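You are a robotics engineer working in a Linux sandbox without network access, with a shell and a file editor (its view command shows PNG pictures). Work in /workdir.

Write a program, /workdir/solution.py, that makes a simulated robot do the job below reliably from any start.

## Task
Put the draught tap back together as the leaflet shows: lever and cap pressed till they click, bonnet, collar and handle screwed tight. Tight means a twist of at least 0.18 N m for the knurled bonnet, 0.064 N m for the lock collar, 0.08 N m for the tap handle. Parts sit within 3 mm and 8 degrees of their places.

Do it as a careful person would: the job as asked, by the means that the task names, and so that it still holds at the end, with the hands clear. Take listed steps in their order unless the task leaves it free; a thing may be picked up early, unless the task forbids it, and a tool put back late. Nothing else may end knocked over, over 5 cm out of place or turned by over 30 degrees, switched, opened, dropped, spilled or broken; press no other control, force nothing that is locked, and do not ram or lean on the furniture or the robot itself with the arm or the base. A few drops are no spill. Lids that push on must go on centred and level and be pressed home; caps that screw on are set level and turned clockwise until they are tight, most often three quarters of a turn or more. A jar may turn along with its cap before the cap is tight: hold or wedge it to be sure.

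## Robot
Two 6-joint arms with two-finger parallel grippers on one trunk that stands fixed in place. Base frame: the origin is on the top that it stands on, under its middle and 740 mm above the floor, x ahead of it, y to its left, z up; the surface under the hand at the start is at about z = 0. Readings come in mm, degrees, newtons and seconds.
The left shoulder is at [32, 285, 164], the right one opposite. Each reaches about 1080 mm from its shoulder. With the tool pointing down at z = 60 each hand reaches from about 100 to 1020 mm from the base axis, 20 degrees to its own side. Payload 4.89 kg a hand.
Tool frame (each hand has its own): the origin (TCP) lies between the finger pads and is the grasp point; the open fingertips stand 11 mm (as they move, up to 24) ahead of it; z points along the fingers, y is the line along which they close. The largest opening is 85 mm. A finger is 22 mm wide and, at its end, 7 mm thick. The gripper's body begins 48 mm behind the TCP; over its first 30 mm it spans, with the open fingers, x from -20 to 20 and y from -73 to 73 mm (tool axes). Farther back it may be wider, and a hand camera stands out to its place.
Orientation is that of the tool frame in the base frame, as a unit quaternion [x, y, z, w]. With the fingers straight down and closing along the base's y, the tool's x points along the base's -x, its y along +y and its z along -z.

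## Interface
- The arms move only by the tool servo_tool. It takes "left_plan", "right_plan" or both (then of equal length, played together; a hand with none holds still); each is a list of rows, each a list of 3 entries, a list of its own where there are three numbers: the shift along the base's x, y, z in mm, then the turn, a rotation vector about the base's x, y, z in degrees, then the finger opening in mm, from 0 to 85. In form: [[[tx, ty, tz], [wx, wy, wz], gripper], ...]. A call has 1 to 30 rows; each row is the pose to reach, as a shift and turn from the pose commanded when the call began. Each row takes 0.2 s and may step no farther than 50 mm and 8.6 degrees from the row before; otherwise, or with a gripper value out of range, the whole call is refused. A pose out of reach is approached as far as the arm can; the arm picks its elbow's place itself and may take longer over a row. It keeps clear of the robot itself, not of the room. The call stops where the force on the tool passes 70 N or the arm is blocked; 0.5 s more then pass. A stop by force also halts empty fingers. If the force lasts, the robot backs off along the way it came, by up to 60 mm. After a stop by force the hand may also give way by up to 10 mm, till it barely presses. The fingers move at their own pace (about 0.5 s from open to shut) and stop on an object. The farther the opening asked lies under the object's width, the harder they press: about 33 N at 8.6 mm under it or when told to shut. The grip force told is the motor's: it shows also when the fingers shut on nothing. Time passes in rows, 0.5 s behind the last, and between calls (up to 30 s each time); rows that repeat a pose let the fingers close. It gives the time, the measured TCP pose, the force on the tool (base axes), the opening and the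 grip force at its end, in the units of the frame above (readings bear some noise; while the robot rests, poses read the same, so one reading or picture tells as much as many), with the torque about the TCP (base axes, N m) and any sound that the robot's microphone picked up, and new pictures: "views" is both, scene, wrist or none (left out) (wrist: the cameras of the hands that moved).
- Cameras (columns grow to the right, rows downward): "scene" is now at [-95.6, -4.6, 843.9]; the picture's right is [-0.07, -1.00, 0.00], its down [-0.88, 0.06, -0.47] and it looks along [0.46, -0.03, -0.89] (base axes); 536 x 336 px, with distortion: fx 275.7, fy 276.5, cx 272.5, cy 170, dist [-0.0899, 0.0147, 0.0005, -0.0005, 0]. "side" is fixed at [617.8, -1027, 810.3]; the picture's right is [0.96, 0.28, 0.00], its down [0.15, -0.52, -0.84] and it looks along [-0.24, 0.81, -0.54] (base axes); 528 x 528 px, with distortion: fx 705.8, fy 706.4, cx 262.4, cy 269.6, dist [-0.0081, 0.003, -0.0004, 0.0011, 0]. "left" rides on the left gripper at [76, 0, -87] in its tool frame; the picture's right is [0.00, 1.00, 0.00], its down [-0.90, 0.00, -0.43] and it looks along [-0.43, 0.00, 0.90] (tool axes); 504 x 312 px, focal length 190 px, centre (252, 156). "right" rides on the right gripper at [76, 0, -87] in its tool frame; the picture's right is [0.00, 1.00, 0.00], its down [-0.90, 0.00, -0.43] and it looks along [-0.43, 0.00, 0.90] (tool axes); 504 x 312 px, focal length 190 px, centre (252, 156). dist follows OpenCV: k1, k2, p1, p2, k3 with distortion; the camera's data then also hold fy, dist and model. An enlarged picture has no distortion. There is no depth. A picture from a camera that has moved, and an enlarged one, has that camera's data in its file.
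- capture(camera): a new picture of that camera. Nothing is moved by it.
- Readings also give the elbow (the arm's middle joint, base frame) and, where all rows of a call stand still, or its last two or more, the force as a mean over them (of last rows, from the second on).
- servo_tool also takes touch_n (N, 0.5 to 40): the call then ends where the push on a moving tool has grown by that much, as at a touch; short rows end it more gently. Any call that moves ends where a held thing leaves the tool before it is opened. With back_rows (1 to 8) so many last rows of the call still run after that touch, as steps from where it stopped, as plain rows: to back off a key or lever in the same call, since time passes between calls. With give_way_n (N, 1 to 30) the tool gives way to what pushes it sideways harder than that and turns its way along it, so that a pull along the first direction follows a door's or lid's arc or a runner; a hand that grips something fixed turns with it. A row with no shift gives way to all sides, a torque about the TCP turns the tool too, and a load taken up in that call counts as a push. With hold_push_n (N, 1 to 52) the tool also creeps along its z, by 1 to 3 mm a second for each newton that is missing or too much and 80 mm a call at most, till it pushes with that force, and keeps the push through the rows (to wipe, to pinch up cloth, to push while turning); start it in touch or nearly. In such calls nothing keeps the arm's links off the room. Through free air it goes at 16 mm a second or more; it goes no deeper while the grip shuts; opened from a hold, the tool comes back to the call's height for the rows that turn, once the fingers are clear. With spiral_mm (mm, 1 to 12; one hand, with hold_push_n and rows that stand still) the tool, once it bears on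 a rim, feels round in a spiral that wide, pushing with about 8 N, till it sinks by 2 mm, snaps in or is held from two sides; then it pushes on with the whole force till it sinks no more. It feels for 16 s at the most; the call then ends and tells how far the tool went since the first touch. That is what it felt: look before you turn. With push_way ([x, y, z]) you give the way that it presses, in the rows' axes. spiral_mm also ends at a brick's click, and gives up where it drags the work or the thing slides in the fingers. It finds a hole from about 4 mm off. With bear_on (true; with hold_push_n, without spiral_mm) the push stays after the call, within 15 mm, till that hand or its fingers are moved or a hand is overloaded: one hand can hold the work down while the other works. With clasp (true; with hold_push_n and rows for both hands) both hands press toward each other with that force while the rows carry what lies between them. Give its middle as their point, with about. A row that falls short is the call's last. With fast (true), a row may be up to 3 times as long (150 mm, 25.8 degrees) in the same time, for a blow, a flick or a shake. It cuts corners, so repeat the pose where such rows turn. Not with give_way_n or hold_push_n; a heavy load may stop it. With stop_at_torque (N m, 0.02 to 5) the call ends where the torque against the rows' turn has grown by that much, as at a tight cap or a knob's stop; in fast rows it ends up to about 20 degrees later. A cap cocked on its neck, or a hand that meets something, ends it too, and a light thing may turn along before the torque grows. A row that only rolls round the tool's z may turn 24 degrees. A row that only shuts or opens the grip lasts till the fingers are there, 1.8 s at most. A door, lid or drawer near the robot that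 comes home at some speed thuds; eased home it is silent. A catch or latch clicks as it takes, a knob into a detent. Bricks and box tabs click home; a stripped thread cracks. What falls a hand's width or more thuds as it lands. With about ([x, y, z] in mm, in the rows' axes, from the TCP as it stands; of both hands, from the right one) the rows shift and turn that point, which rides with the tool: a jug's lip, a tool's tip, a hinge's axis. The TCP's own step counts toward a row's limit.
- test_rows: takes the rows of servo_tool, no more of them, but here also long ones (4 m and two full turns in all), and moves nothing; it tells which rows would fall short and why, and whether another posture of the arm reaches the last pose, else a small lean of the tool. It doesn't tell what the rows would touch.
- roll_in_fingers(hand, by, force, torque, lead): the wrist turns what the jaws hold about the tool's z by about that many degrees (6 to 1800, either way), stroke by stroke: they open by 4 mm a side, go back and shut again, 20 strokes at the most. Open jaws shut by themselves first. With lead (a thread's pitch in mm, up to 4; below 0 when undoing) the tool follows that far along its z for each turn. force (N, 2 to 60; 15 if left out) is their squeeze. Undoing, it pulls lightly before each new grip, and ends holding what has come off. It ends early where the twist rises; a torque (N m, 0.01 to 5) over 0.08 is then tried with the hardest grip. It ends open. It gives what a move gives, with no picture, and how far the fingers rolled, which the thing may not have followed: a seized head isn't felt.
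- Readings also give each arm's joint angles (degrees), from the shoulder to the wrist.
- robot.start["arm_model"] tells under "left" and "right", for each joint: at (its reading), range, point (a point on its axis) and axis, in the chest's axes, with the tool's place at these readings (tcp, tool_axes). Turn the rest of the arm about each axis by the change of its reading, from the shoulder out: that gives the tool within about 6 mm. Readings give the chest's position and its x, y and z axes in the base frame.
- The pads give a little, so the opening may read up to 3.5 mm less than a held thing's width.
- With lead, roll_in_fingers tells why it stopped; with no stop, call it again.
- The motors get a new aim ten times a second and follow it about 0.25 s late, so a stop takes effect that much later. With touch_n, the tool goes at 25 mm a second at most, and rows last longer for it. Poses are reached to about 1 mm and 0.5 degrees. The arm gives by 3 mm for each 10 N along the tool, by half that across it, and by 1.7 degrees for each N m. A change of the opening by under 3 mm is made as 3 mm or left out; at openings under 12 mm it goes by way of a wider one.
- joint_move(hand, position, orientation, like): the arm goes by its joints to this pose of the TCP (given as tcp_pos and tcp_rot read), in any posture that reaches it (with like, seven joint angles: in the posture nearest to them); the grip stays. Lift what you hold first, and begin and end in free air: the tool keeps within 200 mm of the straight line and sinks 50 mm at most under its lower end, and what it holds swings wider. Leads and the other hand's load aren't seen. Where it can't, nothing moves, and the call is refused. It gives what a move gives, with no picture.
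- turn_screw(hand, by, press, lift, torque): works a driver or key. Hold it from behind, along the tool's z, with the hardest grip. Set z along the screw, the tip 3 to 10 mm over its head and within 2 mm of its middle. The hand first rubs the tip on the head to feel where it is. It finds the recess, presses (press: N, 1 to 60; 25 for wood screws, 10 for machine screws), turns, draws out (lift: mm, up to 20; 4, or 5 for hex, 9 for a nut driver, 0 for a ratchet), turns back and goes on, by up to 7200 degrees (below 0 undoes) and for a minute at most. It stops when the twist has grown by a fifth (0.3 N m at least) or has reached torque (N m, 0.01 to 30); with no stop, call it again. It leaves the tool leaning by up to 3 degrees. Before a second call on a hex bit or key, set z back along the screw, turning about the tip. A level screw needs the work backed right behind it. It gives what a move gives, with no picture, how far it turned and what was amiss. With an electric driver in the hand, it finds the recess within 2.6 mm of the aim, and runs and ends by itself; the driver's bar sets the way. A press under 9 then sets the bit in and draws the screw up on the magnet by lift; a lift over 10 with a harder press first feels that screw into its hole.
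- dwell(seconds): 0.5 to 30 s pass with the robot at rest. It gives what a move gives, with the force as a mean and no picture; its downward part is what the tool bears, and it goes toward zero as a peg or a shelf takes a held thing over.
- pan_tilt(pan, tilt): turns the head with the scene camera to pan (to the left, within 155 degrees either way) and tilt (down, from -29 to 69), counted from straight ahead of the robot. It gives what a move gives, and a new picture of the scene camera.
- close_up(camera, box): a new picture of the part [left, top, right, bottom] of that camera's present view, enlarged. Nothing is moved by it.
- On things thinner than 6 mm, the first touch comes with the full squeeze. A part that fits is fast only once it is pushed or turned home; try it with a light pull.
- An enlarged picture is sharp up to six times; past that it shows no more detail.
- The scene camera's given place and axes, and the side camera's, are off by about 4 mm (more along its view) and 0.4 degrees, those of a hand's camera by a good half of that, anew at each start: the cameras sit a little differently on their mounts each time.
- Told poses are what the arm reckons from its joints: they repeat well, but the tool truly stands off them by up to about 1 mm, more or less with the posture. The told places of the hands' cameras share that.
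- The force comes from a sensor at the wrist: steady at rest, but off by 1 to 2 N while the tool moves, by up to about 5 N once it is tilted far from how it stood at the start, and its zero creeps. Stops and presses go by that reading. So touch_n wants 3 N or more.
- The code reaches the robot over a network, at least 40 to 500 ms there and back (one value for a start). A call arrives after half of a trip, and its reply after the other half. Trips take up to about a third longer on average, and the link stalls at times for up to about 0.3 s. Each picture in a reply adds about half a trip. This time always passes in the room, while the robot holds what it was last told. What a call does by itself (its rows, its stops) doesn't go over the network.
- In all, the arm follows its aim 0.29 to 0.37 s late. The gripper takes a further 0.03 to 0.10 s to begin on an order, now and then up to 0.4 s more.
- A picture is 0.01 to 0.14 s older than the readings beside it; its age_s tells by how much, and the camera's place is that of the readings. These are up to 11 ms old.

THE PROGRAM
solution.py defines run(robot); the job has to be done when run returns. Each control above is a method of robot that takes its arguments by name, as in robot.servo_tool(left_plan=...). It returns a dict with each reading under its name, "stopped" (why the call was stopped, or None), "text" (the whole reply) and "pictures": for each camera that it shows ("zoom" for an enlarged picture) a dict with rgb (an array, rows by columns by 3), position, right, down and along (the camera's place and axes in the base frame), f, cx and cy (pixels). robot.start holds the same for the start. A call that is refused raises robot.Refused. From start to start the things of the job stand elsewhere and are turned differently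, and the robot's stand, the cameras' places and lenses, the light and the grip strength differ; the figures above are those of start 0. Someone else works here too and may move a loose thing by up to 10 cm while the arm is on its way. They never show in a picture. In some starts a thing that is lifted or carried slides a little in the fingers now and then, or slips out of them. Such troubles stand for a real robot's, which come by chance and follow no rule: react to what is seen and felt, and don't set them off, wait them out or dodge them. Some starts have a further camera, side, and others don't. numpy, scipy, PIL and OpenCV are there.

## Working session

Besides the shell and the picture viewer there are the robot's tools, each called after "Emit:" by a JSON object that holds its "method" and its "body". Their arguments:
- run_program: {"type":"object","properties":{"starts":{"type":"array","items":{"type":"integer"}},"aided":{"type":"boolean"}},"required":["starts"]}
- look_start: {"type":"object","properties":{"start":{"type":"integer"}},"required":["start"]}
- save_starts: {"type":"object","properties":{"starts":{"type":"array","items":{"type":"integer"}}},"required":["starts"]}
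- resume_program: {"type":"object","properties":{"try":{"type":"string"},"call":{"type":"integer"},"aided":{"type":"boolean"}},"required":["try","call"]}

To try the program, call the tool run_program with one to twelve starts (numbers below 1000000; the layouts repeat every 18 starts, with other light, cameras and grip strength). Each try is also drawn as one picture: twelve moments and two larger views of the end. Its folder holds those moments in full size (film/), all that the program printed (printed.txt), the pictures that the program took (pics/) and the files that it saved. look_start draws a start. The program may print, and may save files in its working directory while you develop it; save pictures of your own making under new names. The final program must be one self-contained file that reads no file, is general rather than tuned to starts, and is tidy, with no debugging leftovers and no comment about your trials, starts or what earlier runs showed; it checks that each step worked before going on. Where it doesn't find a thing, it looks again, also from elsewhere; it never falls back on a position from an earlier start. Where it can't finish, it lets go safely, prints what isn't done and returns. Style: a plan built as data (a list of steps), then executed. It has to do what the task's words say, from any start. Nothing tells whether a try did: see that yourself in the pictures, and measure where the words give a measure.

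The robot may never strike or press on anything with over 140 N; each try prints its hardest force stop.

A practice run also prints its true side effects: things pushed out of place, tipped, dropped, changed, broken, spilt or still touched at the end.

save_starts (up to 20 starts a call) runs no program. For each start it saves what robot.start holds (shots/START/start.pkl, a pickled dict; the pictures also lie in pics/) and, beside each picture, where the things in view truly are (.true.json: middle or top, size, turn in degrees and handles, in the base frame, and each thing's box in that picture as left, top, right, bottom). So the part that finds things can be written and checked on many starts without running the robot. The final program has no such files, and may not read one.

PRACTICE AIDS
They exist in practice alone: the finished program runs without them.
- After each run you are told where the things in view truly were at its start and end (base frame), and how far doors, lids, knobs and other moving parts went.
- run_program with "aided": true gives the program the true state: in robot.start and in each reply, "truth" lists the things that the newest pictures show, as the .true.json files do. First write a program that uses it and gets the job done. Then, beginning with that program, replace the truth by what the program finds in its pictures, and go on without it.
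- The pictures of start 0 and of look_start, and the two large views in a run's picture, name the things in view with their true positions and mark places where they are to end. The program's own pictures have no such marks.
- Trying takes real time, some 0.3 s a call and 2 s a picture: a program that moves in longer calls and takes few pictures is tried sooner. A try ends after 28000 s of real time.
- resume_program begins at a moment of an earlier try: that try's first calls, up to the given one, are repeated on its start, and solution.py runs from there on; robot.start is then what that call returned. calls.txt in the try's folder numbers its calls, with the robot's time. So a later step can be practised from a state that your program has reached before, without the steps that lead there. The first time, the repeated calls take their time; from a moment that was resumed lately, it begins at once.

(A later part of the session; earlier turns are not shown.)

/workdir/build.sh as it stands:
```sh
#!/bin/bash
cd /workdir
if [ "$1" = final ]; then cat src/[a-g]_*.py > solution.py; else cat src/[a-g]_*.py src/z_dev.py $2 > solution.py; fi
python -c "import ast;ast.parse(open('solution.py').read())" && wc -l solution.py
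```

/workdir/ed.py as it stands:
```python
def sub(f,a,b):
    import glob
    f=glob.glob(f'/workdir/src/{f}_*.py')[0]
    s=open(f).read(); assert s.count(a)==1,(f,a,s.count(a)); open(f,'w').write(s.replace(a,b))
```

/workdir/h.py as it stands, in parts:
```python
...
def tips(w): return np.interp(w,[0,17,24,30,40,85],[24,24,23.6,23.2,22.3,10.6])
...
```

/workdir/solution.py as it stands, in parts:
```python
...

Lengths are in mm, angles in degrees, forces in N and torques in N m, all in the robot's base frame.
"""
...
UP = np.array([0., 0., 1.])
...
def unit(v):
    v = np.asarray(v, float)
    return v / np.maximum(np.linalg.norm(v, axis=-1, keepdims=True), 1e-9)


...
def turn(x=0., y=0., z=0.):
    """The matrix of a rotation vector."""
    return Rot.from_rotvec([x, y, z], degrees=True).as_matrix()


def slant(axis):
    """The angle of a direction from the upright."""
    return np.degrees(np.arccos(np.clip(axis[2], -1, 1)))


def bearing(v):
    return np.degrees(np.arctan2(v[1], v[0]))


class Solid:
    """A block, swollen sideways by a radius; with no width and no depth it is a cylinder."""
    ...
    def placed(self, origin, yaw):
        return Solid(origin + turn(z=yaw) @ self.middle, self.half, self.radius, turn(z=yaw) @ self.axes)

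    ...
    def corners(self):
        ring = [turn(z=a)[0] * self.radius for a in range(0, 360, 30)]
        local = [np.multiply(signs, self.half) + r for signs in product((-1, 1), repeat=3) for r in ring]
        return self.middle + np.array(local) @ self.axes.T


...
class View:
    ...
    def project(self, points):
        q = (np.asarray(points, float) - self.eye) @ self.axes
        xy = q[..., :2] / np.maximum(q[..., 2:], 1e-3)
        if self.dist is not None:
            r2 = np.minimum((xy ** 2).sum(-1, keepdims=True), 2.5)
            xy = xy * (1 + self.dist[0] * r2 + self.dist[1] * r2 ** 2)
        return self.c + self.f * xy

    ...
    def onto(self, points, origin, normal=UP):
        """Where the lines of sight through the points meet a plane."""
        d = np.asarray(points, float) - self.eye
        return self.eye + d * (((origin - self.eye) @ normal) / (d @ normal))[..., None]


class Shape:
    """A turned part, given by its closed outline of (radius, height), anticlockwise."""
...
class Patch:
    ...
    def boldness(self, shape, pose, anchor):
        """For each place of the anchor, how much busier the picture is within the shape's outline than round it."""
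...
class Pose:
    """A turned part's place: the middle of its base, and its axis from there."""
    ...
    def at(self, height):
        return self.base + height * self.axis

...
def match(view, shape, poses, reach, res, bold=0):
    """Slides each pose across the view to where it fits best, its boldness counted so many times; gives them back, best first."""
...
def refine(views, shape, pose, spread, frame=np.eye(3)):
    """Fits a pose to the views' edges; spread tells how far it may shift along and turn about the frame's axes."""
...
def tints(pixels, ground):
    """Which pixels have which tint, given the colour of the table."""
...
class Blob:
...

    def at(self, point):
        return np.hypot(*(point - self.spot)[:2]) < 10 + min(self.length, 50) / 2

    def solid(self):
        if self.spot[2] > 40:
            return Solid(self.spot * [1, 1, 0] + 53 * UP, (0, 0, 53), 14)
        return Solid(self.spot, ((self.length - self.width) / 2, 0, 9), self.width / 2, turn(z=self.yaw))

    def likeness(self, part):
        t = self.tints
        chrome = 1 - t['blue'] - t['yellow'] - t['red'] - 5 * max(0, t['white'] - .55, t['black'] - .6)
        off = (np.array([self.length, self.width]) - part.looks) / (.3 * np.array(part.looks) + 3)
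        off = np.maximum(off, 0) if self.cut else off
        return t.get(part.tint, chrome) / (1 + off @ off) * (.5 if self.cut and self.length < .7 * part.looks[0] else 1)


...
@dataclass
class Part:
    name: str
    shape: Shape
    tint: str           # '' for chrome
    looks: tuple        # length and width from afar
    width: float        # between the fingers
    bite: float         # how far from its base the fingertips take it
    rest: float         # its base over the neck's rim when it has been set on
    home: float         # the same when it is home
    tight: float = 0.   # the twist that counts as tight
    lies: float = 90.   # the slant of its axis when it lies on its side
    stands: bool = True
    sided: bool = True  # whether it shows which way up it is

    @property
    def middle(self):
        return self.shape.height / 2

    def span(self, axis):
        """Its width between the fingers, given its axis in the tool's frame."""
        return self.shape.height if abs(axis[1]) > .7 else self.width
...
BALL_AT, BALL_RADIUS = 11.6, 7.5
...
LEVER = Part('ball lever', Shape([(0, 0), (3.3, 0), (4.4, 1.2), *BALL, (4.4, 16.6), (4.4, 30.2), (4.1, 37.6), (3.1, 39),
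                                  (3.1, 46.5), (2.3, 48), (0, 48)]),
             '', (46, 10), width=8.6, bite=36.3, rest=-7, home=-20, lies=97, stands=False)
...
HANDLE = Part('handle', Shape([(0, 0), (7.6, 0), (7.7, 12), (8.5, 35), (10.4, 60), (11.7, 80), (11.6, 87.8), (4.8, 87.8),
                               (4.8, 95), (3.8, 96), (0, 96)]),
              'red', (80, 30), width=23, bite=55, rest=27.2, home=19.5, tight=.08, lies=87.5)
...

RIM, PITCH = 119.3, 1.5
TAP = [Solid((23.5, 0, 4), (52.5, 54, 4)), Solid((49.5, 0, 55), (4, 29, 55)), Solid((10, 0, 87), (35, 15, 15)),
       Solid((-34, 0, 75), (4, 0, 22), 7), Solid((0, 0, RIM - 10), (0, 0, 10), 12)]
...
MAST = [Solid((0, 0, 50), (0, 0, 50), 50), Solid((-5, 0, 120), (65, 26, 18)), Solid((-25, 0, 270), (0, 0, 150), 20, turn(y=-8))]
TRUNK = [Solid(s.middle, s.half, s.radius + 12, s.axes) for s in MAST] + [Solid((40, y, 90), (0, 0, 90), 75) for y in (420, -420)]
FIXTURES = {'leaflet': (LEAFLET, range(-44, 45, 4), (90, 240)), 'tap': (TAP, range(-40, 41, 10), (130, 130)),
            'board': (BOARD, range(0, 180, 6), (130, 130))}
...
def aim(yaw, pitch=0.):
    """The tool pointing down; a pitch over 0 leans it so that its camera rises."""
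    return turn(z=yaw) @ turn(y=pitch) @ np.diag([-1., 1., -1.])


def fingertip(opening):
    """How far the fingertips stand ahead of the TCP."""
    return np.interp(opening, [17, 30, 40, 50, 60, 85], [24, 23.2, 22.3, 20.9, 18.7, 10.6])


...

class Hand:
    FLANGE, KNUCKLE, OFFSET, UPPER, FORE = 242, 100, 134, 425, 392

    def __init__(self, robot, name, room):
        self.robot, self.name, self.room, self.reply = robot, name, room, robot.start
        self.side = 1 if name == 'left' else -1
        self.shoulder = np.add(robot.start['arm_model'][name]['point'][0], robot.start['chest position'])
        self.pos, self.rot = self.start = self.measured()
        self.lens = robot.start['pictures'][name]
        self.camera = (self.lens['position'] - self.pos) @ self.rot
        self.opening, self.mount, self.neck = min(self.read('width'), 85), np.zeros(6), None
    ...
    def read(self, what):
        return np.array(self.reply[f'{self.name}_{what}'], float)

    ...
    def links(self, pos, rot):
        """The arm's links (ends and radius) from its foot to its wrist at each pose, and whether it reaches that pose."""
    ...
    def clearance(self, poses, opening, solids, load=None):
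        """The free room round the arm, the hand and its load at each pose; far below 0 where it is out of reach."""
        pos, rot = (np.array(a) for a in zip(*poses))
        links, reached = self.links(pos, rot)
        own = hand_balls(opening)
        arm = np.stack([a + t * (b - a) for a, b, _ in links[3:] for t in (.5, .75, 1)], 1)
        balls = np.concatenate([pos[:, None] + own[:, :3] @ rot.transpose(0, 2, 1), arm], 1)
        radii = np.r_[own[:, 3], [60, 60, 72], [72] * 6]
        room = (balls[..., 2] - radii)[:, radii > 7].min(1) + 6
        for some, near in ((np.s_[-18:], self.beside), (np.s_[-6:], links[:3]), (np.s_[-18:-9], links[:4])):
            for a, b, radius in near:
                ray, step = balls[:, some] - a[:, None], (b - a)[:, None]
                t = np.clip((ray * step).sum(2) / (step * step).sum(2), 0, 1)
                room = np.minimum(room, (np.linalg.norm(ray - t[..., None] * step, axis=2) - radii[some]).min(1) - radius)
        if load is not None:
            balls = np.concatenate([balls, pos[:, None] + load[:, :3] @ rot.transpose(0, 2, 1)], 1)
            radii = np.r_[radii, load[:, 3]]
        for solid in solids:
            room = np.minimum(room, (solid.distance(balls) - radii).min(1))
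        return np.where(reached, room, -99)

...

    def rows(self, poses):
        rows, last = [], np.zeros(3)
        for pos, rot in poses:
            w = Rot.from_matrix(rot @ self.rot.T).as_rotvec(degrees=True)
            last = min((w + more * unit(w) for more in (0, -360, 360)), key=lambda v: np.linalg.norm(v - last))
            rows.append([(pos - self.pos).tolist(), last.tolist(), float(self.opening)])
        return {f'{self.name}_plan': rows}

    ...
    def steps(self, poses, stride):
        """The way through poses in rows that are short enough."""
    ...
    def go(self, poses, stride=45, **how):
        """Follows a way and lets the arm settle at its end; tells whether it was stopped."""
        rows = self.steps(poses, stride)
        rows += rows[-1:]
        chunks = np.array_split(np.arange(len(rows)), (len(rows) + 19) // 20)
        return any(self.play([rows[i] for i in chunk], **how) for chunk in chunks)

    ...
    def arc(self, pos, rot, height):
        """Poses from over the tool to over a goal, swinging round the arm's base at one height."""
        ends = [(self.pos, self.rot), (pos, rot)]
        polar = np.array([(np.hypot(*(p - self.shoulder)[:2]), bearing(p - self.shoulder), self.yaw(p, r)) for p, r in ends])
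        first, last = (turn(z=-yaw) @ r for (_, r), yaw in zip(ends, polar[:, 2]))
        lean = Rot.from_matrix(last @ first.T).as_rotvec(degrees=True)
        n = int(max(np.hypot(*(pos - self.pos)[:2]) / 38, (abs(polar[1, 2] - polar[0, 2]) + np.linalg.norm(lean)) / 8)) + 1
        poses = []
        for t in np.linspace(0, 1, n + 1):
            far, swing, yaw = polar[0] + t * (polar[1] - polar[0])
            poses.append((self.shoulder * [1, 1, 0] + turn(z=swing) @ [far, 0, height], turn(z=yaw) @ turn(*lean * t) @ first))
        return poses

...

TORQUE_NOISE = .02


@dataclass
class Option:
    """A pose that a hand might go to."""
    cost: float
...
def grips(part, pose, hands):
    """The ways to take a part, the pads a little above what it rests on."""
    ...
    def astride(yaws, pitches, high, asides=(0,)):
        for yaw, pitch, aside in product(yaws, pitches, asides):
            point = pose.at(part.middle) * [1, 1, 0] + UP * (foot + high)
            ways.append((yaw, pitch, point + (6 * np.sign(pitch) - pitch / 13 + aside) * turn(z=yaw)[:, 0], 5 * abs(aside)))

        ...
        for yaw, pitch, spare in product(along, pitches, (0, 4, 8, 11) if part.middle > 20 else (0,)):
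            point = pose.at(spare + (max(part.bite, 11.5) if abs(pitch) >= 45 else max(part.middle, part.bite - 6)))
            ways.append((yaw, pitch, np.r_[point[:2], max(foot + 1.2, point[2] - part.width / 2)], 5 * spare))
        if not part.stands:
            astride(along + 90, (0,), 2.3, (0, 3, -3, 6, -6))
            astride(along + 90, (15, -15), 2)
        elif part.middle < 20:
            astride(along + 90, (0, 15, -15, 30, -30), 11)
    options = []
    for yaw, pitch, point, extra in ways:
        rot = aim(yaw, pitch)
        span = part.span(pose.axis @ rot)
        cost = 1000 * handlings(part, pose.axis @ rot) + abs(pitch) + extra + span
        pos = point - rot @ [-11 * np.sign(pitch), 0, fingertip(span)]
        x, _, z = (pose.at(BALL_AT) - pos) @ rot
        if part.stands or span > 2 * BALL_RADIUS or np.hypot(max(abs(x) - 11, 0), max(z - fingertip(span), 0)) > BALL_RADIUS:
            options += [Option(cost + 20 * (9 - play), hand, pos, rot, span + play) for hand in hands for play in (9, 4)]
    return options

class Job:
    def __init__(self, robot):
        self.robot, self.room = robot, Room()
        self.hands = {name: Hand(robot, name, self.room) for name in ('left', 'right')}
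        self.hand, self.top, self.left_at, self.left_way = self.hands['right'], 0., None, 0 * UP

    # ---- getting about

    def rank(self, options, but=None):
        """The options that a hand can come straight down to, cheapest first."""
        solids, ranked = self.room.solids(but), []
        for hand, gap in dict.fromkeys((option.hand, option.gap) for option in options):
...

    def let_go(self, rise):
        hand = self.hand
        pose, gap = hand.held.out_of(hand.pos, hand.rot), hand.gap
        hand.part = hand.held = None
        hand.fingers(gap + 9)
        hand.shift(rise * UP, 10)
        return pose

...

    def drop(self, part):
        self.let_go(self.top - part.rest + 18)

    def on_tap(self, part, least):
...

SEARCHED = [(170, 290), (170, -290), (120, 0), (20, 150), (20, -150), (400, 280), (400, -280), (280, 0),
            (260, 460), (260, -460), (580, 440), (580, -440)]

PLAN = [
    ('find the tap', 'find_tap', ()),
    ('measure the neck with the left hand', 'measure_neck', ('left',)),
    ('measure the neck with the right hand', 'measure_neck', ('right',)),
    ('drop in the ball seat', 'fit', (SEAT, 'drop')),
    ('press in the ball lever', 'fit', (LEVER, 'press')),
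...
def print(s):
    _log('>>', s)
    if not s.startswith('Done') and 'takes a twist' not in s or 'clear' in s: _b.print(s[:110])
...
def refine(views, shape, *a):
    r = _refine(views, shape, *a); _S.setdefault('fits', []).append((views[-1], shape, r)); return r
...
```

```bash
cd /workdir && awk 'length>120 {print substr(FILENAME,5,1)":"FNR": "$0}' src/[a-g]*.py; ./build.sh final; python - <<'E'
import ast,re,collections
s=open('solution.py').read(); t=ast.parse(s)
names=set()
for n in ast.walk(t):
    if isinstance(n,(ast.FunctionDef,ast.ClassDef)): names.add(n.name)
    elif isinstance(n,ast.Name) and isinstance(n.ctx,ast.Store): names.add(n.id)
    elif isinstance(n,ast.Attribute) and isinstance(n.ctx,ast.Store): names.add(n.attr)
    elif isinstance(n,ast.alias): names.add(n.asname or n.name)
    elif isinstance(n,ast.arg): names.add(n.arg)
print([n for n in names if len(re.findall(r'\b'+re.escape(n)+r'\b',s))<2])
for f in ast.walk(t):
    if isinstance(f,ast.FunctionDef):
        st={n.id for n in ast.walk(f) if isinstance(n,ast.Name) and isinstance(n.ctx,ast.Store)}|{a.arg for a in f.args.args}
        ld={n.id for n in ast.walk(f) if isinstance(n,ast.Name) and isinstance(n.ctx,ast.Load)}
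        if st-ld-{'_','self'}: print(f.name,st-ld-{'_','self'})
E
```

```text
b:21:             cv2.fillConvexPoly(self.clear, cv2.convexHull(self.project(solid.corners()).clip(-9999, 9999).astype(np.int32)), 0)
b:64:         """Points and tangents of the creases and outlines that show from the eye, each place in its view counted once."""
b:184:     """Slides each pose across the view to where it fits best, its boldness counted so many times; gives them back, best first."""
c:102:         _, labels, stats, middles = cv2.connectedComponentsWithStats(cv2.morphologyEx(mask, cv2.MORPH_CLOSE, grow[:3, :3]))
c:110:             shares = {k: m.mean() for k, m in tints(self.rgb[box][own], np.median(self.rgb[box][table], axis=0)).items()}
d:45:     return Shape([(bore + .8, 0), (radius - .8, 0), (radius, .8), (radius, 8.2), (radius - .8, 9), (bore + .8, 9), (bore, 8.2),
d:60: BONNET = Part('bonnet', Shape([(13.2, 0), (15, 0), (15, 12), (14, 15.8), (10.5, 17.6), (5.7, 18), (5.7, 14.7), (12.4, 14.7),
d:65: HANDLE = Part('handle', Shape([(0, 0), (7.6, 0), (7.7, 12), (8.5, 35), (10.4, 60), (11.7, 80), (11.6, 87.8), (4.8, 87.8),
d:68: CAP = Part('cap', Shape([(0, 9), (5.1, 9), (5.1, .8), (5.9, 0), (11.1, 0), (11.9, .8), (11.9, 13.6), (10.7, 15.2), (6.6, 18.2),
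d:77: MAST = [Solid((0, 0, 50), (0, 0, 50), 50), Solid((-5, 0, 120), (65, 26, 18)), Solid((-25, 0, 270), (0, 0, 150), 20, turn(y=-8))]
d:78: TRUNK = [Solid(s.middle, s.half, s.radius + 12, s.axes) for s in MAST] + [Solid((40, y, 90), (0, 0, 90), 75) for y in (420, -420)]
d:90:         return [solid.placed(*self.places[name]) for name in names if name in self.places for solid in FIXTURES[name][0]]
e:30:     """Balls (x, y, z, radius) that stand for the hand in its own frame; the farther back, the more they have to spare."""
e:53:         self.beside = [(a * [1, -1, 1], b * [1, -1, 1], r + 25) for a, b, r in self.links(self.parked[None], aim(0)[None])[0]]
e:83:         """The arm's links (ends and radius) from its foot to its wrist at each pose, and whether it reaches that pose."""
e:97:         return [(shoulder * [1, 1, 0], shoulder, 95), (shoulder, shoulder - aside, 90), (shoulder - aside, elbow - aside, 69),
e:113:                 room = np.minimum(room, (np.linalg.norm(ray - t[..., None] * step, axis=2) - radii[some]).min(1) - radius)
e:176:         polar = np.array([(np.hypot(*(p - self.shoulder)[:2]), bearing(p - self.shoulder), self.yaw(p, r)) for p, r in ends])
e:179:         n = int(max(np.hypot(*(pos - self.pos)[:2]) / 38, (abs(polar[1, 2] - polar[0, 2]) + np.linalg.norm(lean)) / 8)) + 1
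e:183:             poses.append((self.shoulder * [1, 1, 0] + turn(z=swing) @ [far, 0, height], turn(z=yaw) @ turn(*lean * t) @ first))
f:18:     axes = [turn(z=bearing(pose.axis) + yaw) @ turn(y=slant(pose.axis) + lean) @ UP for yaw, lean in product(yaws, leans)]
f:52:     """The pose seen in one view, made exact by a second one, which also tells which end is up; None if that doesn't show it there."""
f:59:     fit = refine([first, second], part.shape, Pose(middle - part.middle * seen.axis, seen.axis), (2, 2, 2, tilt, tilt, 3))
f:74:         middles = [view.onto(seen.at(part.middle), middle, normal) for normal in (side, unit(view.eye - middle), rot[:, 2])]
g:34:             ways.append((yaw, pitch, point + (6 * np.sign(pitch) - pitch / 13 + aside) * turn(z=yaw)[:, 0], 5 * abs(aside)))
g:38:         astride(range(0, 360, 15), (15, -15, 30, -30) if pose.axis[2] > 0 else (45, -45), part.bite if part is HANDLE else 1.2)
g:56:         if part.stands or span > 2 * BALL_RADIUS or np.hypot(max(abs(x) - 11, 0), max(z - fingertip(span), 0)) > BALL_RADIUS:
g:57:             options += [Option(cost + 20 * (9 - play), hand, pos, rot, span + play) for hand in hands for play in (9, 4)]
g:261:         option = min(grips(part, exact, [hand]), key=lambda o: np.linalg.norm(o.pos - goal) + 50 * np.linalg.norm(o.rot - option.rot))
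g:298:         for (spot, free), yaw in product(sorted(zip(spots, room), key=lambda s: -min(s[1], 110))[:60], range(0, 360, 30)):
g:367:         """Presses the part till it clicks: held by its sides, or, where it slides in the fingers, with their tips on its top."""
g:393:         poses = [(hand.neck + turn(z=-a) @ (pos - hand.neck) - UP * max(a, 0) * PITCH / 360, turn(z=-a) @ rot) for a in angles]
g:459:         fit = max((refine([view], part.shape, pose, (.15, .15, 2, .3, .3, .3)) for pose in poses), key=lambda f: f.score)
1416 solution.py
[]
```

```bash
cd /workdir && cp -r src src_bak1 && python - <<'E'
from ed import sub
sub('a','''Lengths are in mm,''','''The head's camera maps the table, and each hand measures the tap's neck. Each part is then found by its edges in a
hand's camera, taken, set on the neck by touch, pressed or screwed home and looked at there. PLAN lists the steps.

Lengths are in mm,''')
sub('b',"""            cv2.fillConvexPoly(self.clear, cv2.convexHull(self.project(solid.corners()).clip(-9999, 9999).astype(np.int32)), 0)""",
"""            corners = self.project(solid.corners()).clip(-9999, 9999).astype(np.int32)
            cv2.fillConvexPoly(self.clear, cv2.convexHull(corners), 0)""")
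sub('b','Points and tangents of the creases and outlines that show from the eye, each place in its view counted once.','Points and tangents of the creases and outlines that the eye sees, each place in its view counted once.')
sub('b','Slides each pose across the view to where it fits best, its boldness counted so many times; gives them back, best first.','Slides each pose across the view to where it fits best, and sorts them; bold is the weight of boldness.')
sub('c',"""        _, labels, stats, middles = cv2.connectedComponentsWithStats(cv2.morphologyEx(mask, cv2.MORPH_CLOSE, grow[:3, :3]))""",
"""        mask = cv2.morphologyEx(mask, cv2.MORPH_CLOSE, grow[:3, :3])
        _, labels, stats, middles = cv2.connectedComponentsWithStats(mask)""")
sub('c',"""            shares = {k: m.mean() for k, m in tints(self.rgb[box][own], np.median(self.rgb[box][table], axis=0)).items()}""",
"""            ground = np.median(self.rgb[box][table], axis=0)
            shares = {tint: pixels.mean() for tint, pixels in tints(self.rgb[box][own], ground).items()}""")
sub('c','''    def at(self, point):
        return np.hypot''','''    def at(self, point):
        """Whether it lies at a point."""
        return np.hypot''')
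sub('c','''    def likeness(self, part):
''','''    def likeness(self, part):
        """How much it looks like a part, by tint and size; cut says that some of it may be hidden."""
''')
sub('d',"""    return Shape([(bore + .8, 0), (radius - .8, 0), (radius, .8), (radius, 8.2), (radius - .8, 9), (bore + .8, 9), (bore, 8.2),
                  (bore, .8)])""","""    return Shape([(bore + .8, 0), (radius - .8, 0), (radius, .8), (radius, 8.2),
                  (radius - .8, 9), (bore + .8, 9), (bore, 8.2), (bore, .8)])""")
sub('d',"""(5.7, 18), (5.7, 14.7), (12.4, 14.7),
                               (12.4, .8)]),""","""(5.7, 18), (5.7, 14.7),
                               (12.4, 14.7), (12.4, .8)]),""")
sub('d',"""(11.6, 87.8), (4.8, 87.8),
                               (4.8, 95),""","""(11.6, 87.8),
                               (4.8, 87.8), (4.8, 95),""")
sub('d',"""(10.7, 15.2), (6.6, 18.2),
                         (0, 18.7)]),""","""(10.7, 15.2),
                         (6.6, 18.2), (0, 18.7)]),""")
sub('d',"""RIM, PITCH = 119.3, 1.5
""","""RIM = 119.3     # the neck's rim over the table
PITCH = 1.5     # of all three threads
""")
sub('d',"""Solid((-5, 0, 120), (65, 26, 18)), Solid((-25""","""Solid((-5, 0, 120), (65, 26, 18)),
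        Solid((-25""")
sub('d',"""for s in MAST] + [Solid((40, y, 90), (0, 0, 90), 75) for y in (420, -420)]
FIXTURES""","""for s in MAST]
TRUNK += [Solid((40, y, 90), (0, 0, 90), 75) for y in (420, -420)]

# Each fixture's solids, the yaws to try for it, and how far it reaches from its origin on a map.
FIXTURES""")
sub('d',"""        return [solid.placed(*self.places[name]) for name in names if name in self.places for solid in FIXTURES[name][0]]""",
"""        known = [name for name in names if name in self.places]
        return [solid.placed(*self.places[name]) for name in known for solid in FIXTURES[name][0]]""")
sub('d',"""    stands: bool = True
""","""    stands: bool = True  # whether it can stand on its base
""")
sub('d',"""class Part:
    name""",'''class Part:
    """A loose part: how it looks, how it is held and where it sits on the tap."""
    name''')
sub('e','Balls (x, y, z, radius) that stand for the hand in its own frame; the farther back, the more they have to spare.','Balls (x, y, z, radius) that stand for the hand in its own frame, with more to spare farther back.')
sub('e',"""        self.beside = [(a * [1, -1, 1], b * [1, -1, 1], r + 25) for a, b, r in self.links(self.parked[None], aim(0)[None])[0]]""",
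"""        links, _ = self.links(self.parked[None], aim(0)[None])
        self.other_arm = [(a * [1, -1, 1], b * [1, -1, 1], radius + 25) for a, b, radius in links]""")
sub('e',"(np.s_[-18:], self.beside), (np.s_[-6:]","(np.s_[-18:], self.other_arm), (np.s_[-6:]")
sub('e',"The arm's links (ends and radius) from its foot to its wrist at each pose, and whether it reaches that pose.","The arm's links (ends and radius) from foot to wrist at each pose, and whether it reaches that pose.")
sub('e',"""        return [(shoulder * [1, 1, 0], shoulder, 95), (shoulder, shoulder - aside, 90), (shoulder - aside, elbow - aside, 69),
                (elbow, cuff, 45), (cuff, knuckle, 50), (knuckle, wrist, 50)], reached""",
"""        return [(shoulder * [1, 1, 0], shoulder, 95), (shoulder, shoulder - aside, 90),
                (shoulder - aside, elbow - aside, 69), (elbow, cuff, 45), (cuff, knuckle, 50),
                (knuckle, wrist, 50)], reached""")
sub('e',"""                room = np.minimum(room, (np.linalg.norm(ray - t[..., None] * step, axis=2) - radii[some]).min(1) - radius)""",
"""                apart = np.linalg.norm(ray - t[..., None] * step, axis=2) - radii[some]
                room = np.minimum(room, apart.min(1) - radius)""")
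sub('e',"""        ends = [(self.pos, self.rot), (pos, rot)]
        polar = np.array([(np.hypot(*(p - self.shoulder)[:2]), bearing(p - self.shoulder), self.yaw(p, r)) for p, r in ends])""",
"""        ends, foot = [(self.pos, self.rot), (pos, rot)], self.shoulder * [1, 1, 0]
        polar = np.array([(np.hypot(*(p - foot)[:2]), bearing(p - foot), self.yaw(p, r)) for p, r in ends])""")
sub('e',"""        n = int(max(np.hypot(*(pos - self.pos)[:2]) / 38, (abs(polar[1, 2] - polar[0, 2]) + np.linalg.norm(lean)) / 8)) + 1
""","""        length, angle = np.hypot(*(pos - self.pos)[:2]), abs(polar[1, 2] - polar[0, 2]) + np.linalg.norm(lean)
        n = int(max(length / 38, angle / 8)) + 1
""")
sub('e',"poses.append((self.shoulder * [1, 1, 0] + turn(z=swing)","poses.append((foot + turn(z=swing)")
sub('e','''class Hand:
    FLANGE''','''class Hand:
    """One arm with its gripper and camera; pos and rot are the pose that it was last sent to."""
    FLANGE''')
sub('e','''    def rows(self, poses):
''','''    def rows(self, poses):
        """Poses as a plan of shifts and turns from the present one."""
''')
sub('f',"""    axes = [turn(z=bearing(pose.axis) + yaw) @ turn(y=slant(pose.axis) + lean) @ UP for yaw, lean in product(yaws, leans)]""",
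"""    axes = [turn(z=bearing(pose.axis) + yaw) @ turn(y=slant(pose.axis) + lean) @ UP for yaw in yaws for lean in leans]""")
sub('f',"The pose seen in one view, made exact by a second one, which also tells which end is up; None if that doesn't show it there.","A pose from one view, made exact by a second that also tells which end is up; None if it isn't there.")
sub('f',"""    fit = refine([first, second], part.shape, Pose(middle - part.middle * seen.axis, seen.axis), (2, 2, 2, tilt, tilt, 3))""",
"""    fit = Pose(middle - part.middle * seen.axis, seen.axis)
    fit = refine([first, second], part.shape, fit, (2, 2, 2, tilt, tilt, 3))""")
sub('f',"""        middles = [view.onto(seen.at(part.middle), middle, normal) for normal in (side, unit(view.eye - middle), rot[:, 2])]""",
"""        planes = side, unit(view.eye - middle), rot[:, 2]
        middles = [view.onto(seen.at(part.middle), middle, normal) for normal in planes]""")
sub('g',"""            ways.append((yaw, pitch, point + (6 * np.sign(pitch) - pitch / 13 + aside) * turn(z=yaw)[:, 0], 5 * abs(aside)))""",
"""            ahead = 6 * np.sign(pitch) - pitch / 13 + aside
            ways.append((yaw, pitch, point + ahead * turn(z=yaw)[:, 0], 5 * abs(aside)))""")
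sub('g',"""        astride(range(0, 360, 15), (15, -15, 30, -30) if pose.axis[2] > 0 else (45, -45), part.bite if part is HANDLE else 1.2)""",
"""        pitches = (15, -15, 30, -30) if pose.axis[2] > 0 else (45, -45)
        astride(range(0, 360, 15), pitches, part.bite if part is HANDLE else 1.2)""")
sub('g',"""        if part.stands or span > 2 * BALL_RADIUS or np.hypot(max(abs(x) - 11, 0), max(z - fingertip(span), 0)) > BALL_RADIUS:
            options += [Option(cost + 20 * (9 - play), hand, pos, rot, span + play) for hand in hands for play in (9, 4)]""",
"""        to_ball = np.hypot(max(abs(x) - 11, 0), max(z - fingertip(span), 0))
        if part is not LEVER or span > 2 * BALL_RADIUS or to_ball > BALL_RADIUS:
            options += [Option(cost + 20 * (9 - play), hand, pos, rot, span + play)
                        for hand in hands for play in (9, 4)]""")
sub('g',"""        option = min(grips(part, exact, [hand]), key=lambda o: np.linalg.norm(o.pos - goal) + 50 * np.linalg.norm(o.rot - option.rot))""",
"""        option = min(grips(part, exact, [hand]),
                     key=lambda grip: np.linalg.norm(grip.pos - goal) + 50 * np.linalg.norm(grip.rot - option.rot))""")
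sub('g',"""        options = []
        for (spot, free), yaw in product(sorted(zip(spots, room), key=lambda s: -min(s[1], 110))[:60], range(0, 360, 30)):""",
"""        freest, options = sorted(zip(spots, room), key=lambda s: -min(s[1], 110))[:60], []
        for (spot, free), yaw in product(freest, range(0, 360, 30)):""")
sub('g',"Presses the part till it clicks: held by its sides, or, where it slides in the fingers, with their tips on its top.","Presses the part till it clicks: held by its sides or, if it slides in the fingers, with their tips.")
sub('g',"""        poses = [(hand.neck + turn(z=-a) @ (pos - hand.neck) - UP * max(a, 0) * PITCH / 360, turn(z=-a) @ rot) for a in angles]""",
"""        poses = [(hand.neck + turn(z=-a) @ (pos - hand.neck) - UP * max(a, 0) * PITCH / 360, turn(z=-a) @ rot)
                 for a in angles]""")
sub('g',"""        fit = max((refine([view], part.shape, pose, (.15, .15, 2, .3, .3, .3)) for pose in poses), key=lambda f: f.score)""",
"""        fits = [refine([view], part.shape, pose, (.15, .15, 2, .3, .3, .3)) for pose in poses]
        fit = max(fits, key=lambda fit: fit.score)""")
sub('g','''class Job:
    def''','''class Job:
    """The steps of the job; one hand works at a time while the other is parked."""

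    def''')
sub('g','''    def drop(self, part):
''','''    def drop(self, part):
        """Lets a part that has been set in the neck go."""
''')
sub('g','''    def let_go(self, rise):
''','''    def let_go(self, rise):
        """Opens the fingers and draws them up; tells where the part was left."""
''')
sub('g',"""SEARCHED = [(170, 290), (170, -290), (120, 0), (20, 150), (20, -150), (400, 280), (400, -280), (280, 0),
            (260, 460), (260, -460), (580, 440), (580, -440)]

""","")
sub('g',"""TORQUE_NOISE = .02
""","""TORQUE_NOISE = .02

# Where a hand's camera looks down, so as to cover all of the table within reach.
SEARCHED = [(170, 290), (170, -290), (120, 0), (20, 150), (20, -150), (400, 280), (400, -280), (280, 0),
            (260, 460), (260, -460), (580, 440), (580, -440)]
""")
sub('g',"""    def run""","""    def run""") if False else None
E
awk 'length>120 {print substr(FILENAME,5,1)":"FNR": "$0}' src/[a-g]*.py; ./build.sh final; tail -32 solution.py; grep -n "^[A-Za-z#]" solution.py | grep -n "^.*# ---" ; python - <<'E'
import re
L=open('/workdir/solution.py').read().split('\n')
for i,l in enumerate(L):
    if re.match(r'(def|class|@dataclass|# ---)',l) and not (L[i-1]=='' and L[i-2]=='') and not L[i-1].startswith('@'): print(i+1,repr(L[i-2][:30]),repr(L[i-1][:30]),l[:60])
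E
```

```text
1451 solution.py
    def give_up(self):
        """Puts down what is held and moves the hands away, as far as that can be done."""
        for action in [self.put_down] * bool(self.hand.part) + [self.clear_off]:
            with suppress(Mishap, self.robot.Refused):
                action()


PLAN = [
    ('find the tap', 'find_tap', ()),
    ('measure the neck with the left hand', 'measure_neck', ('left',)),
    ('measure the neck with the right hand', 'measure_neck', ('right',)),
    ('drop in the ball seat', 'fit', (SEAT, 'drop')),
    ('press in the ball lever', 'fit', (LEVER, 'press')),
    ('put on the bearing cup', 'fit', (CUP, 'drop')),
    ('screw on the bonnet', 'fit', (BONNET, 'screw')),
    ('screw on the lock collar', 'fit', (COLLAR, 'screw')),
    ('screw on the handle', 'fit', (HANDLE, 'screw')),
    ('press on the cap', 'fit', (CAP, 'press')),
    ('move the hands clear', 'clear_off', ()),
]


def run(robot):
    job = Job(robot)
    for i, (words, action, arguments) in enumerate(PLAN):
        try:
            getattr(job, action)(*arguments)
        except (Mishap, robot.Refused) as trouble:
            print(f'Stopped: {trouble}. Not done: {"; ".join(step[0] for step in PLAN[i:])}.')
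            job.give_up()
            return
        print(f'Done: {words}.')
12:18:# ---------------------------------------------------------------- geometry
21:70:# ---------------------------------------------------------------- vision
34:415:# ---------------------------------------------------------------- the things
59:567:# ---------------------------------------------------------------- the hands
68:810:# ---------------------------------------------------------------- telling how a part lies
75:899:# ---------------------------------------------------------------- the job
18 'from scipy.spatial.transform i' '' # ----------------------------------------------------------
417 '# ----------------------------' '' @dataclass
569 '# ----------------------------' '' class Mishap(Exception):
812 '# ----------------------------' '' def tinted(view, part, pose):
```

```bash
cd /workdir && python - <<'E'
from ed import sub
sub('g',"except (Mishap, robot.Refused) as trouble:","except Exception as trouble:")
sub('a',"from scipy.spatial.transform import Rotation as Rot\n\n","from scipy.spatial.transform import Rotation as Rot\n\n\n")
sub('c',"def tints(pixels, ground):","# ---------------------------------------------------------------- mapping the table\n\ndef tints(pixels, ground):")
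E
./build.sh final; grep -n "open(\|truth\|import" solution.py; md5sum solution.py
```

```text
1454 solution.py
8:from contextlib import suppress
9:from dataclasses import dataclass
10:from itertools import product
12:import cv2
13:import numpy as np
14:from scipy.ndimage import gaussian_filter1d
15:from scipy.optimize import least_squares
16:from scipy.spatial.transform import Rotation as Rot
90759edddc216eb8eeec570d5f3cc813  solution.py
```

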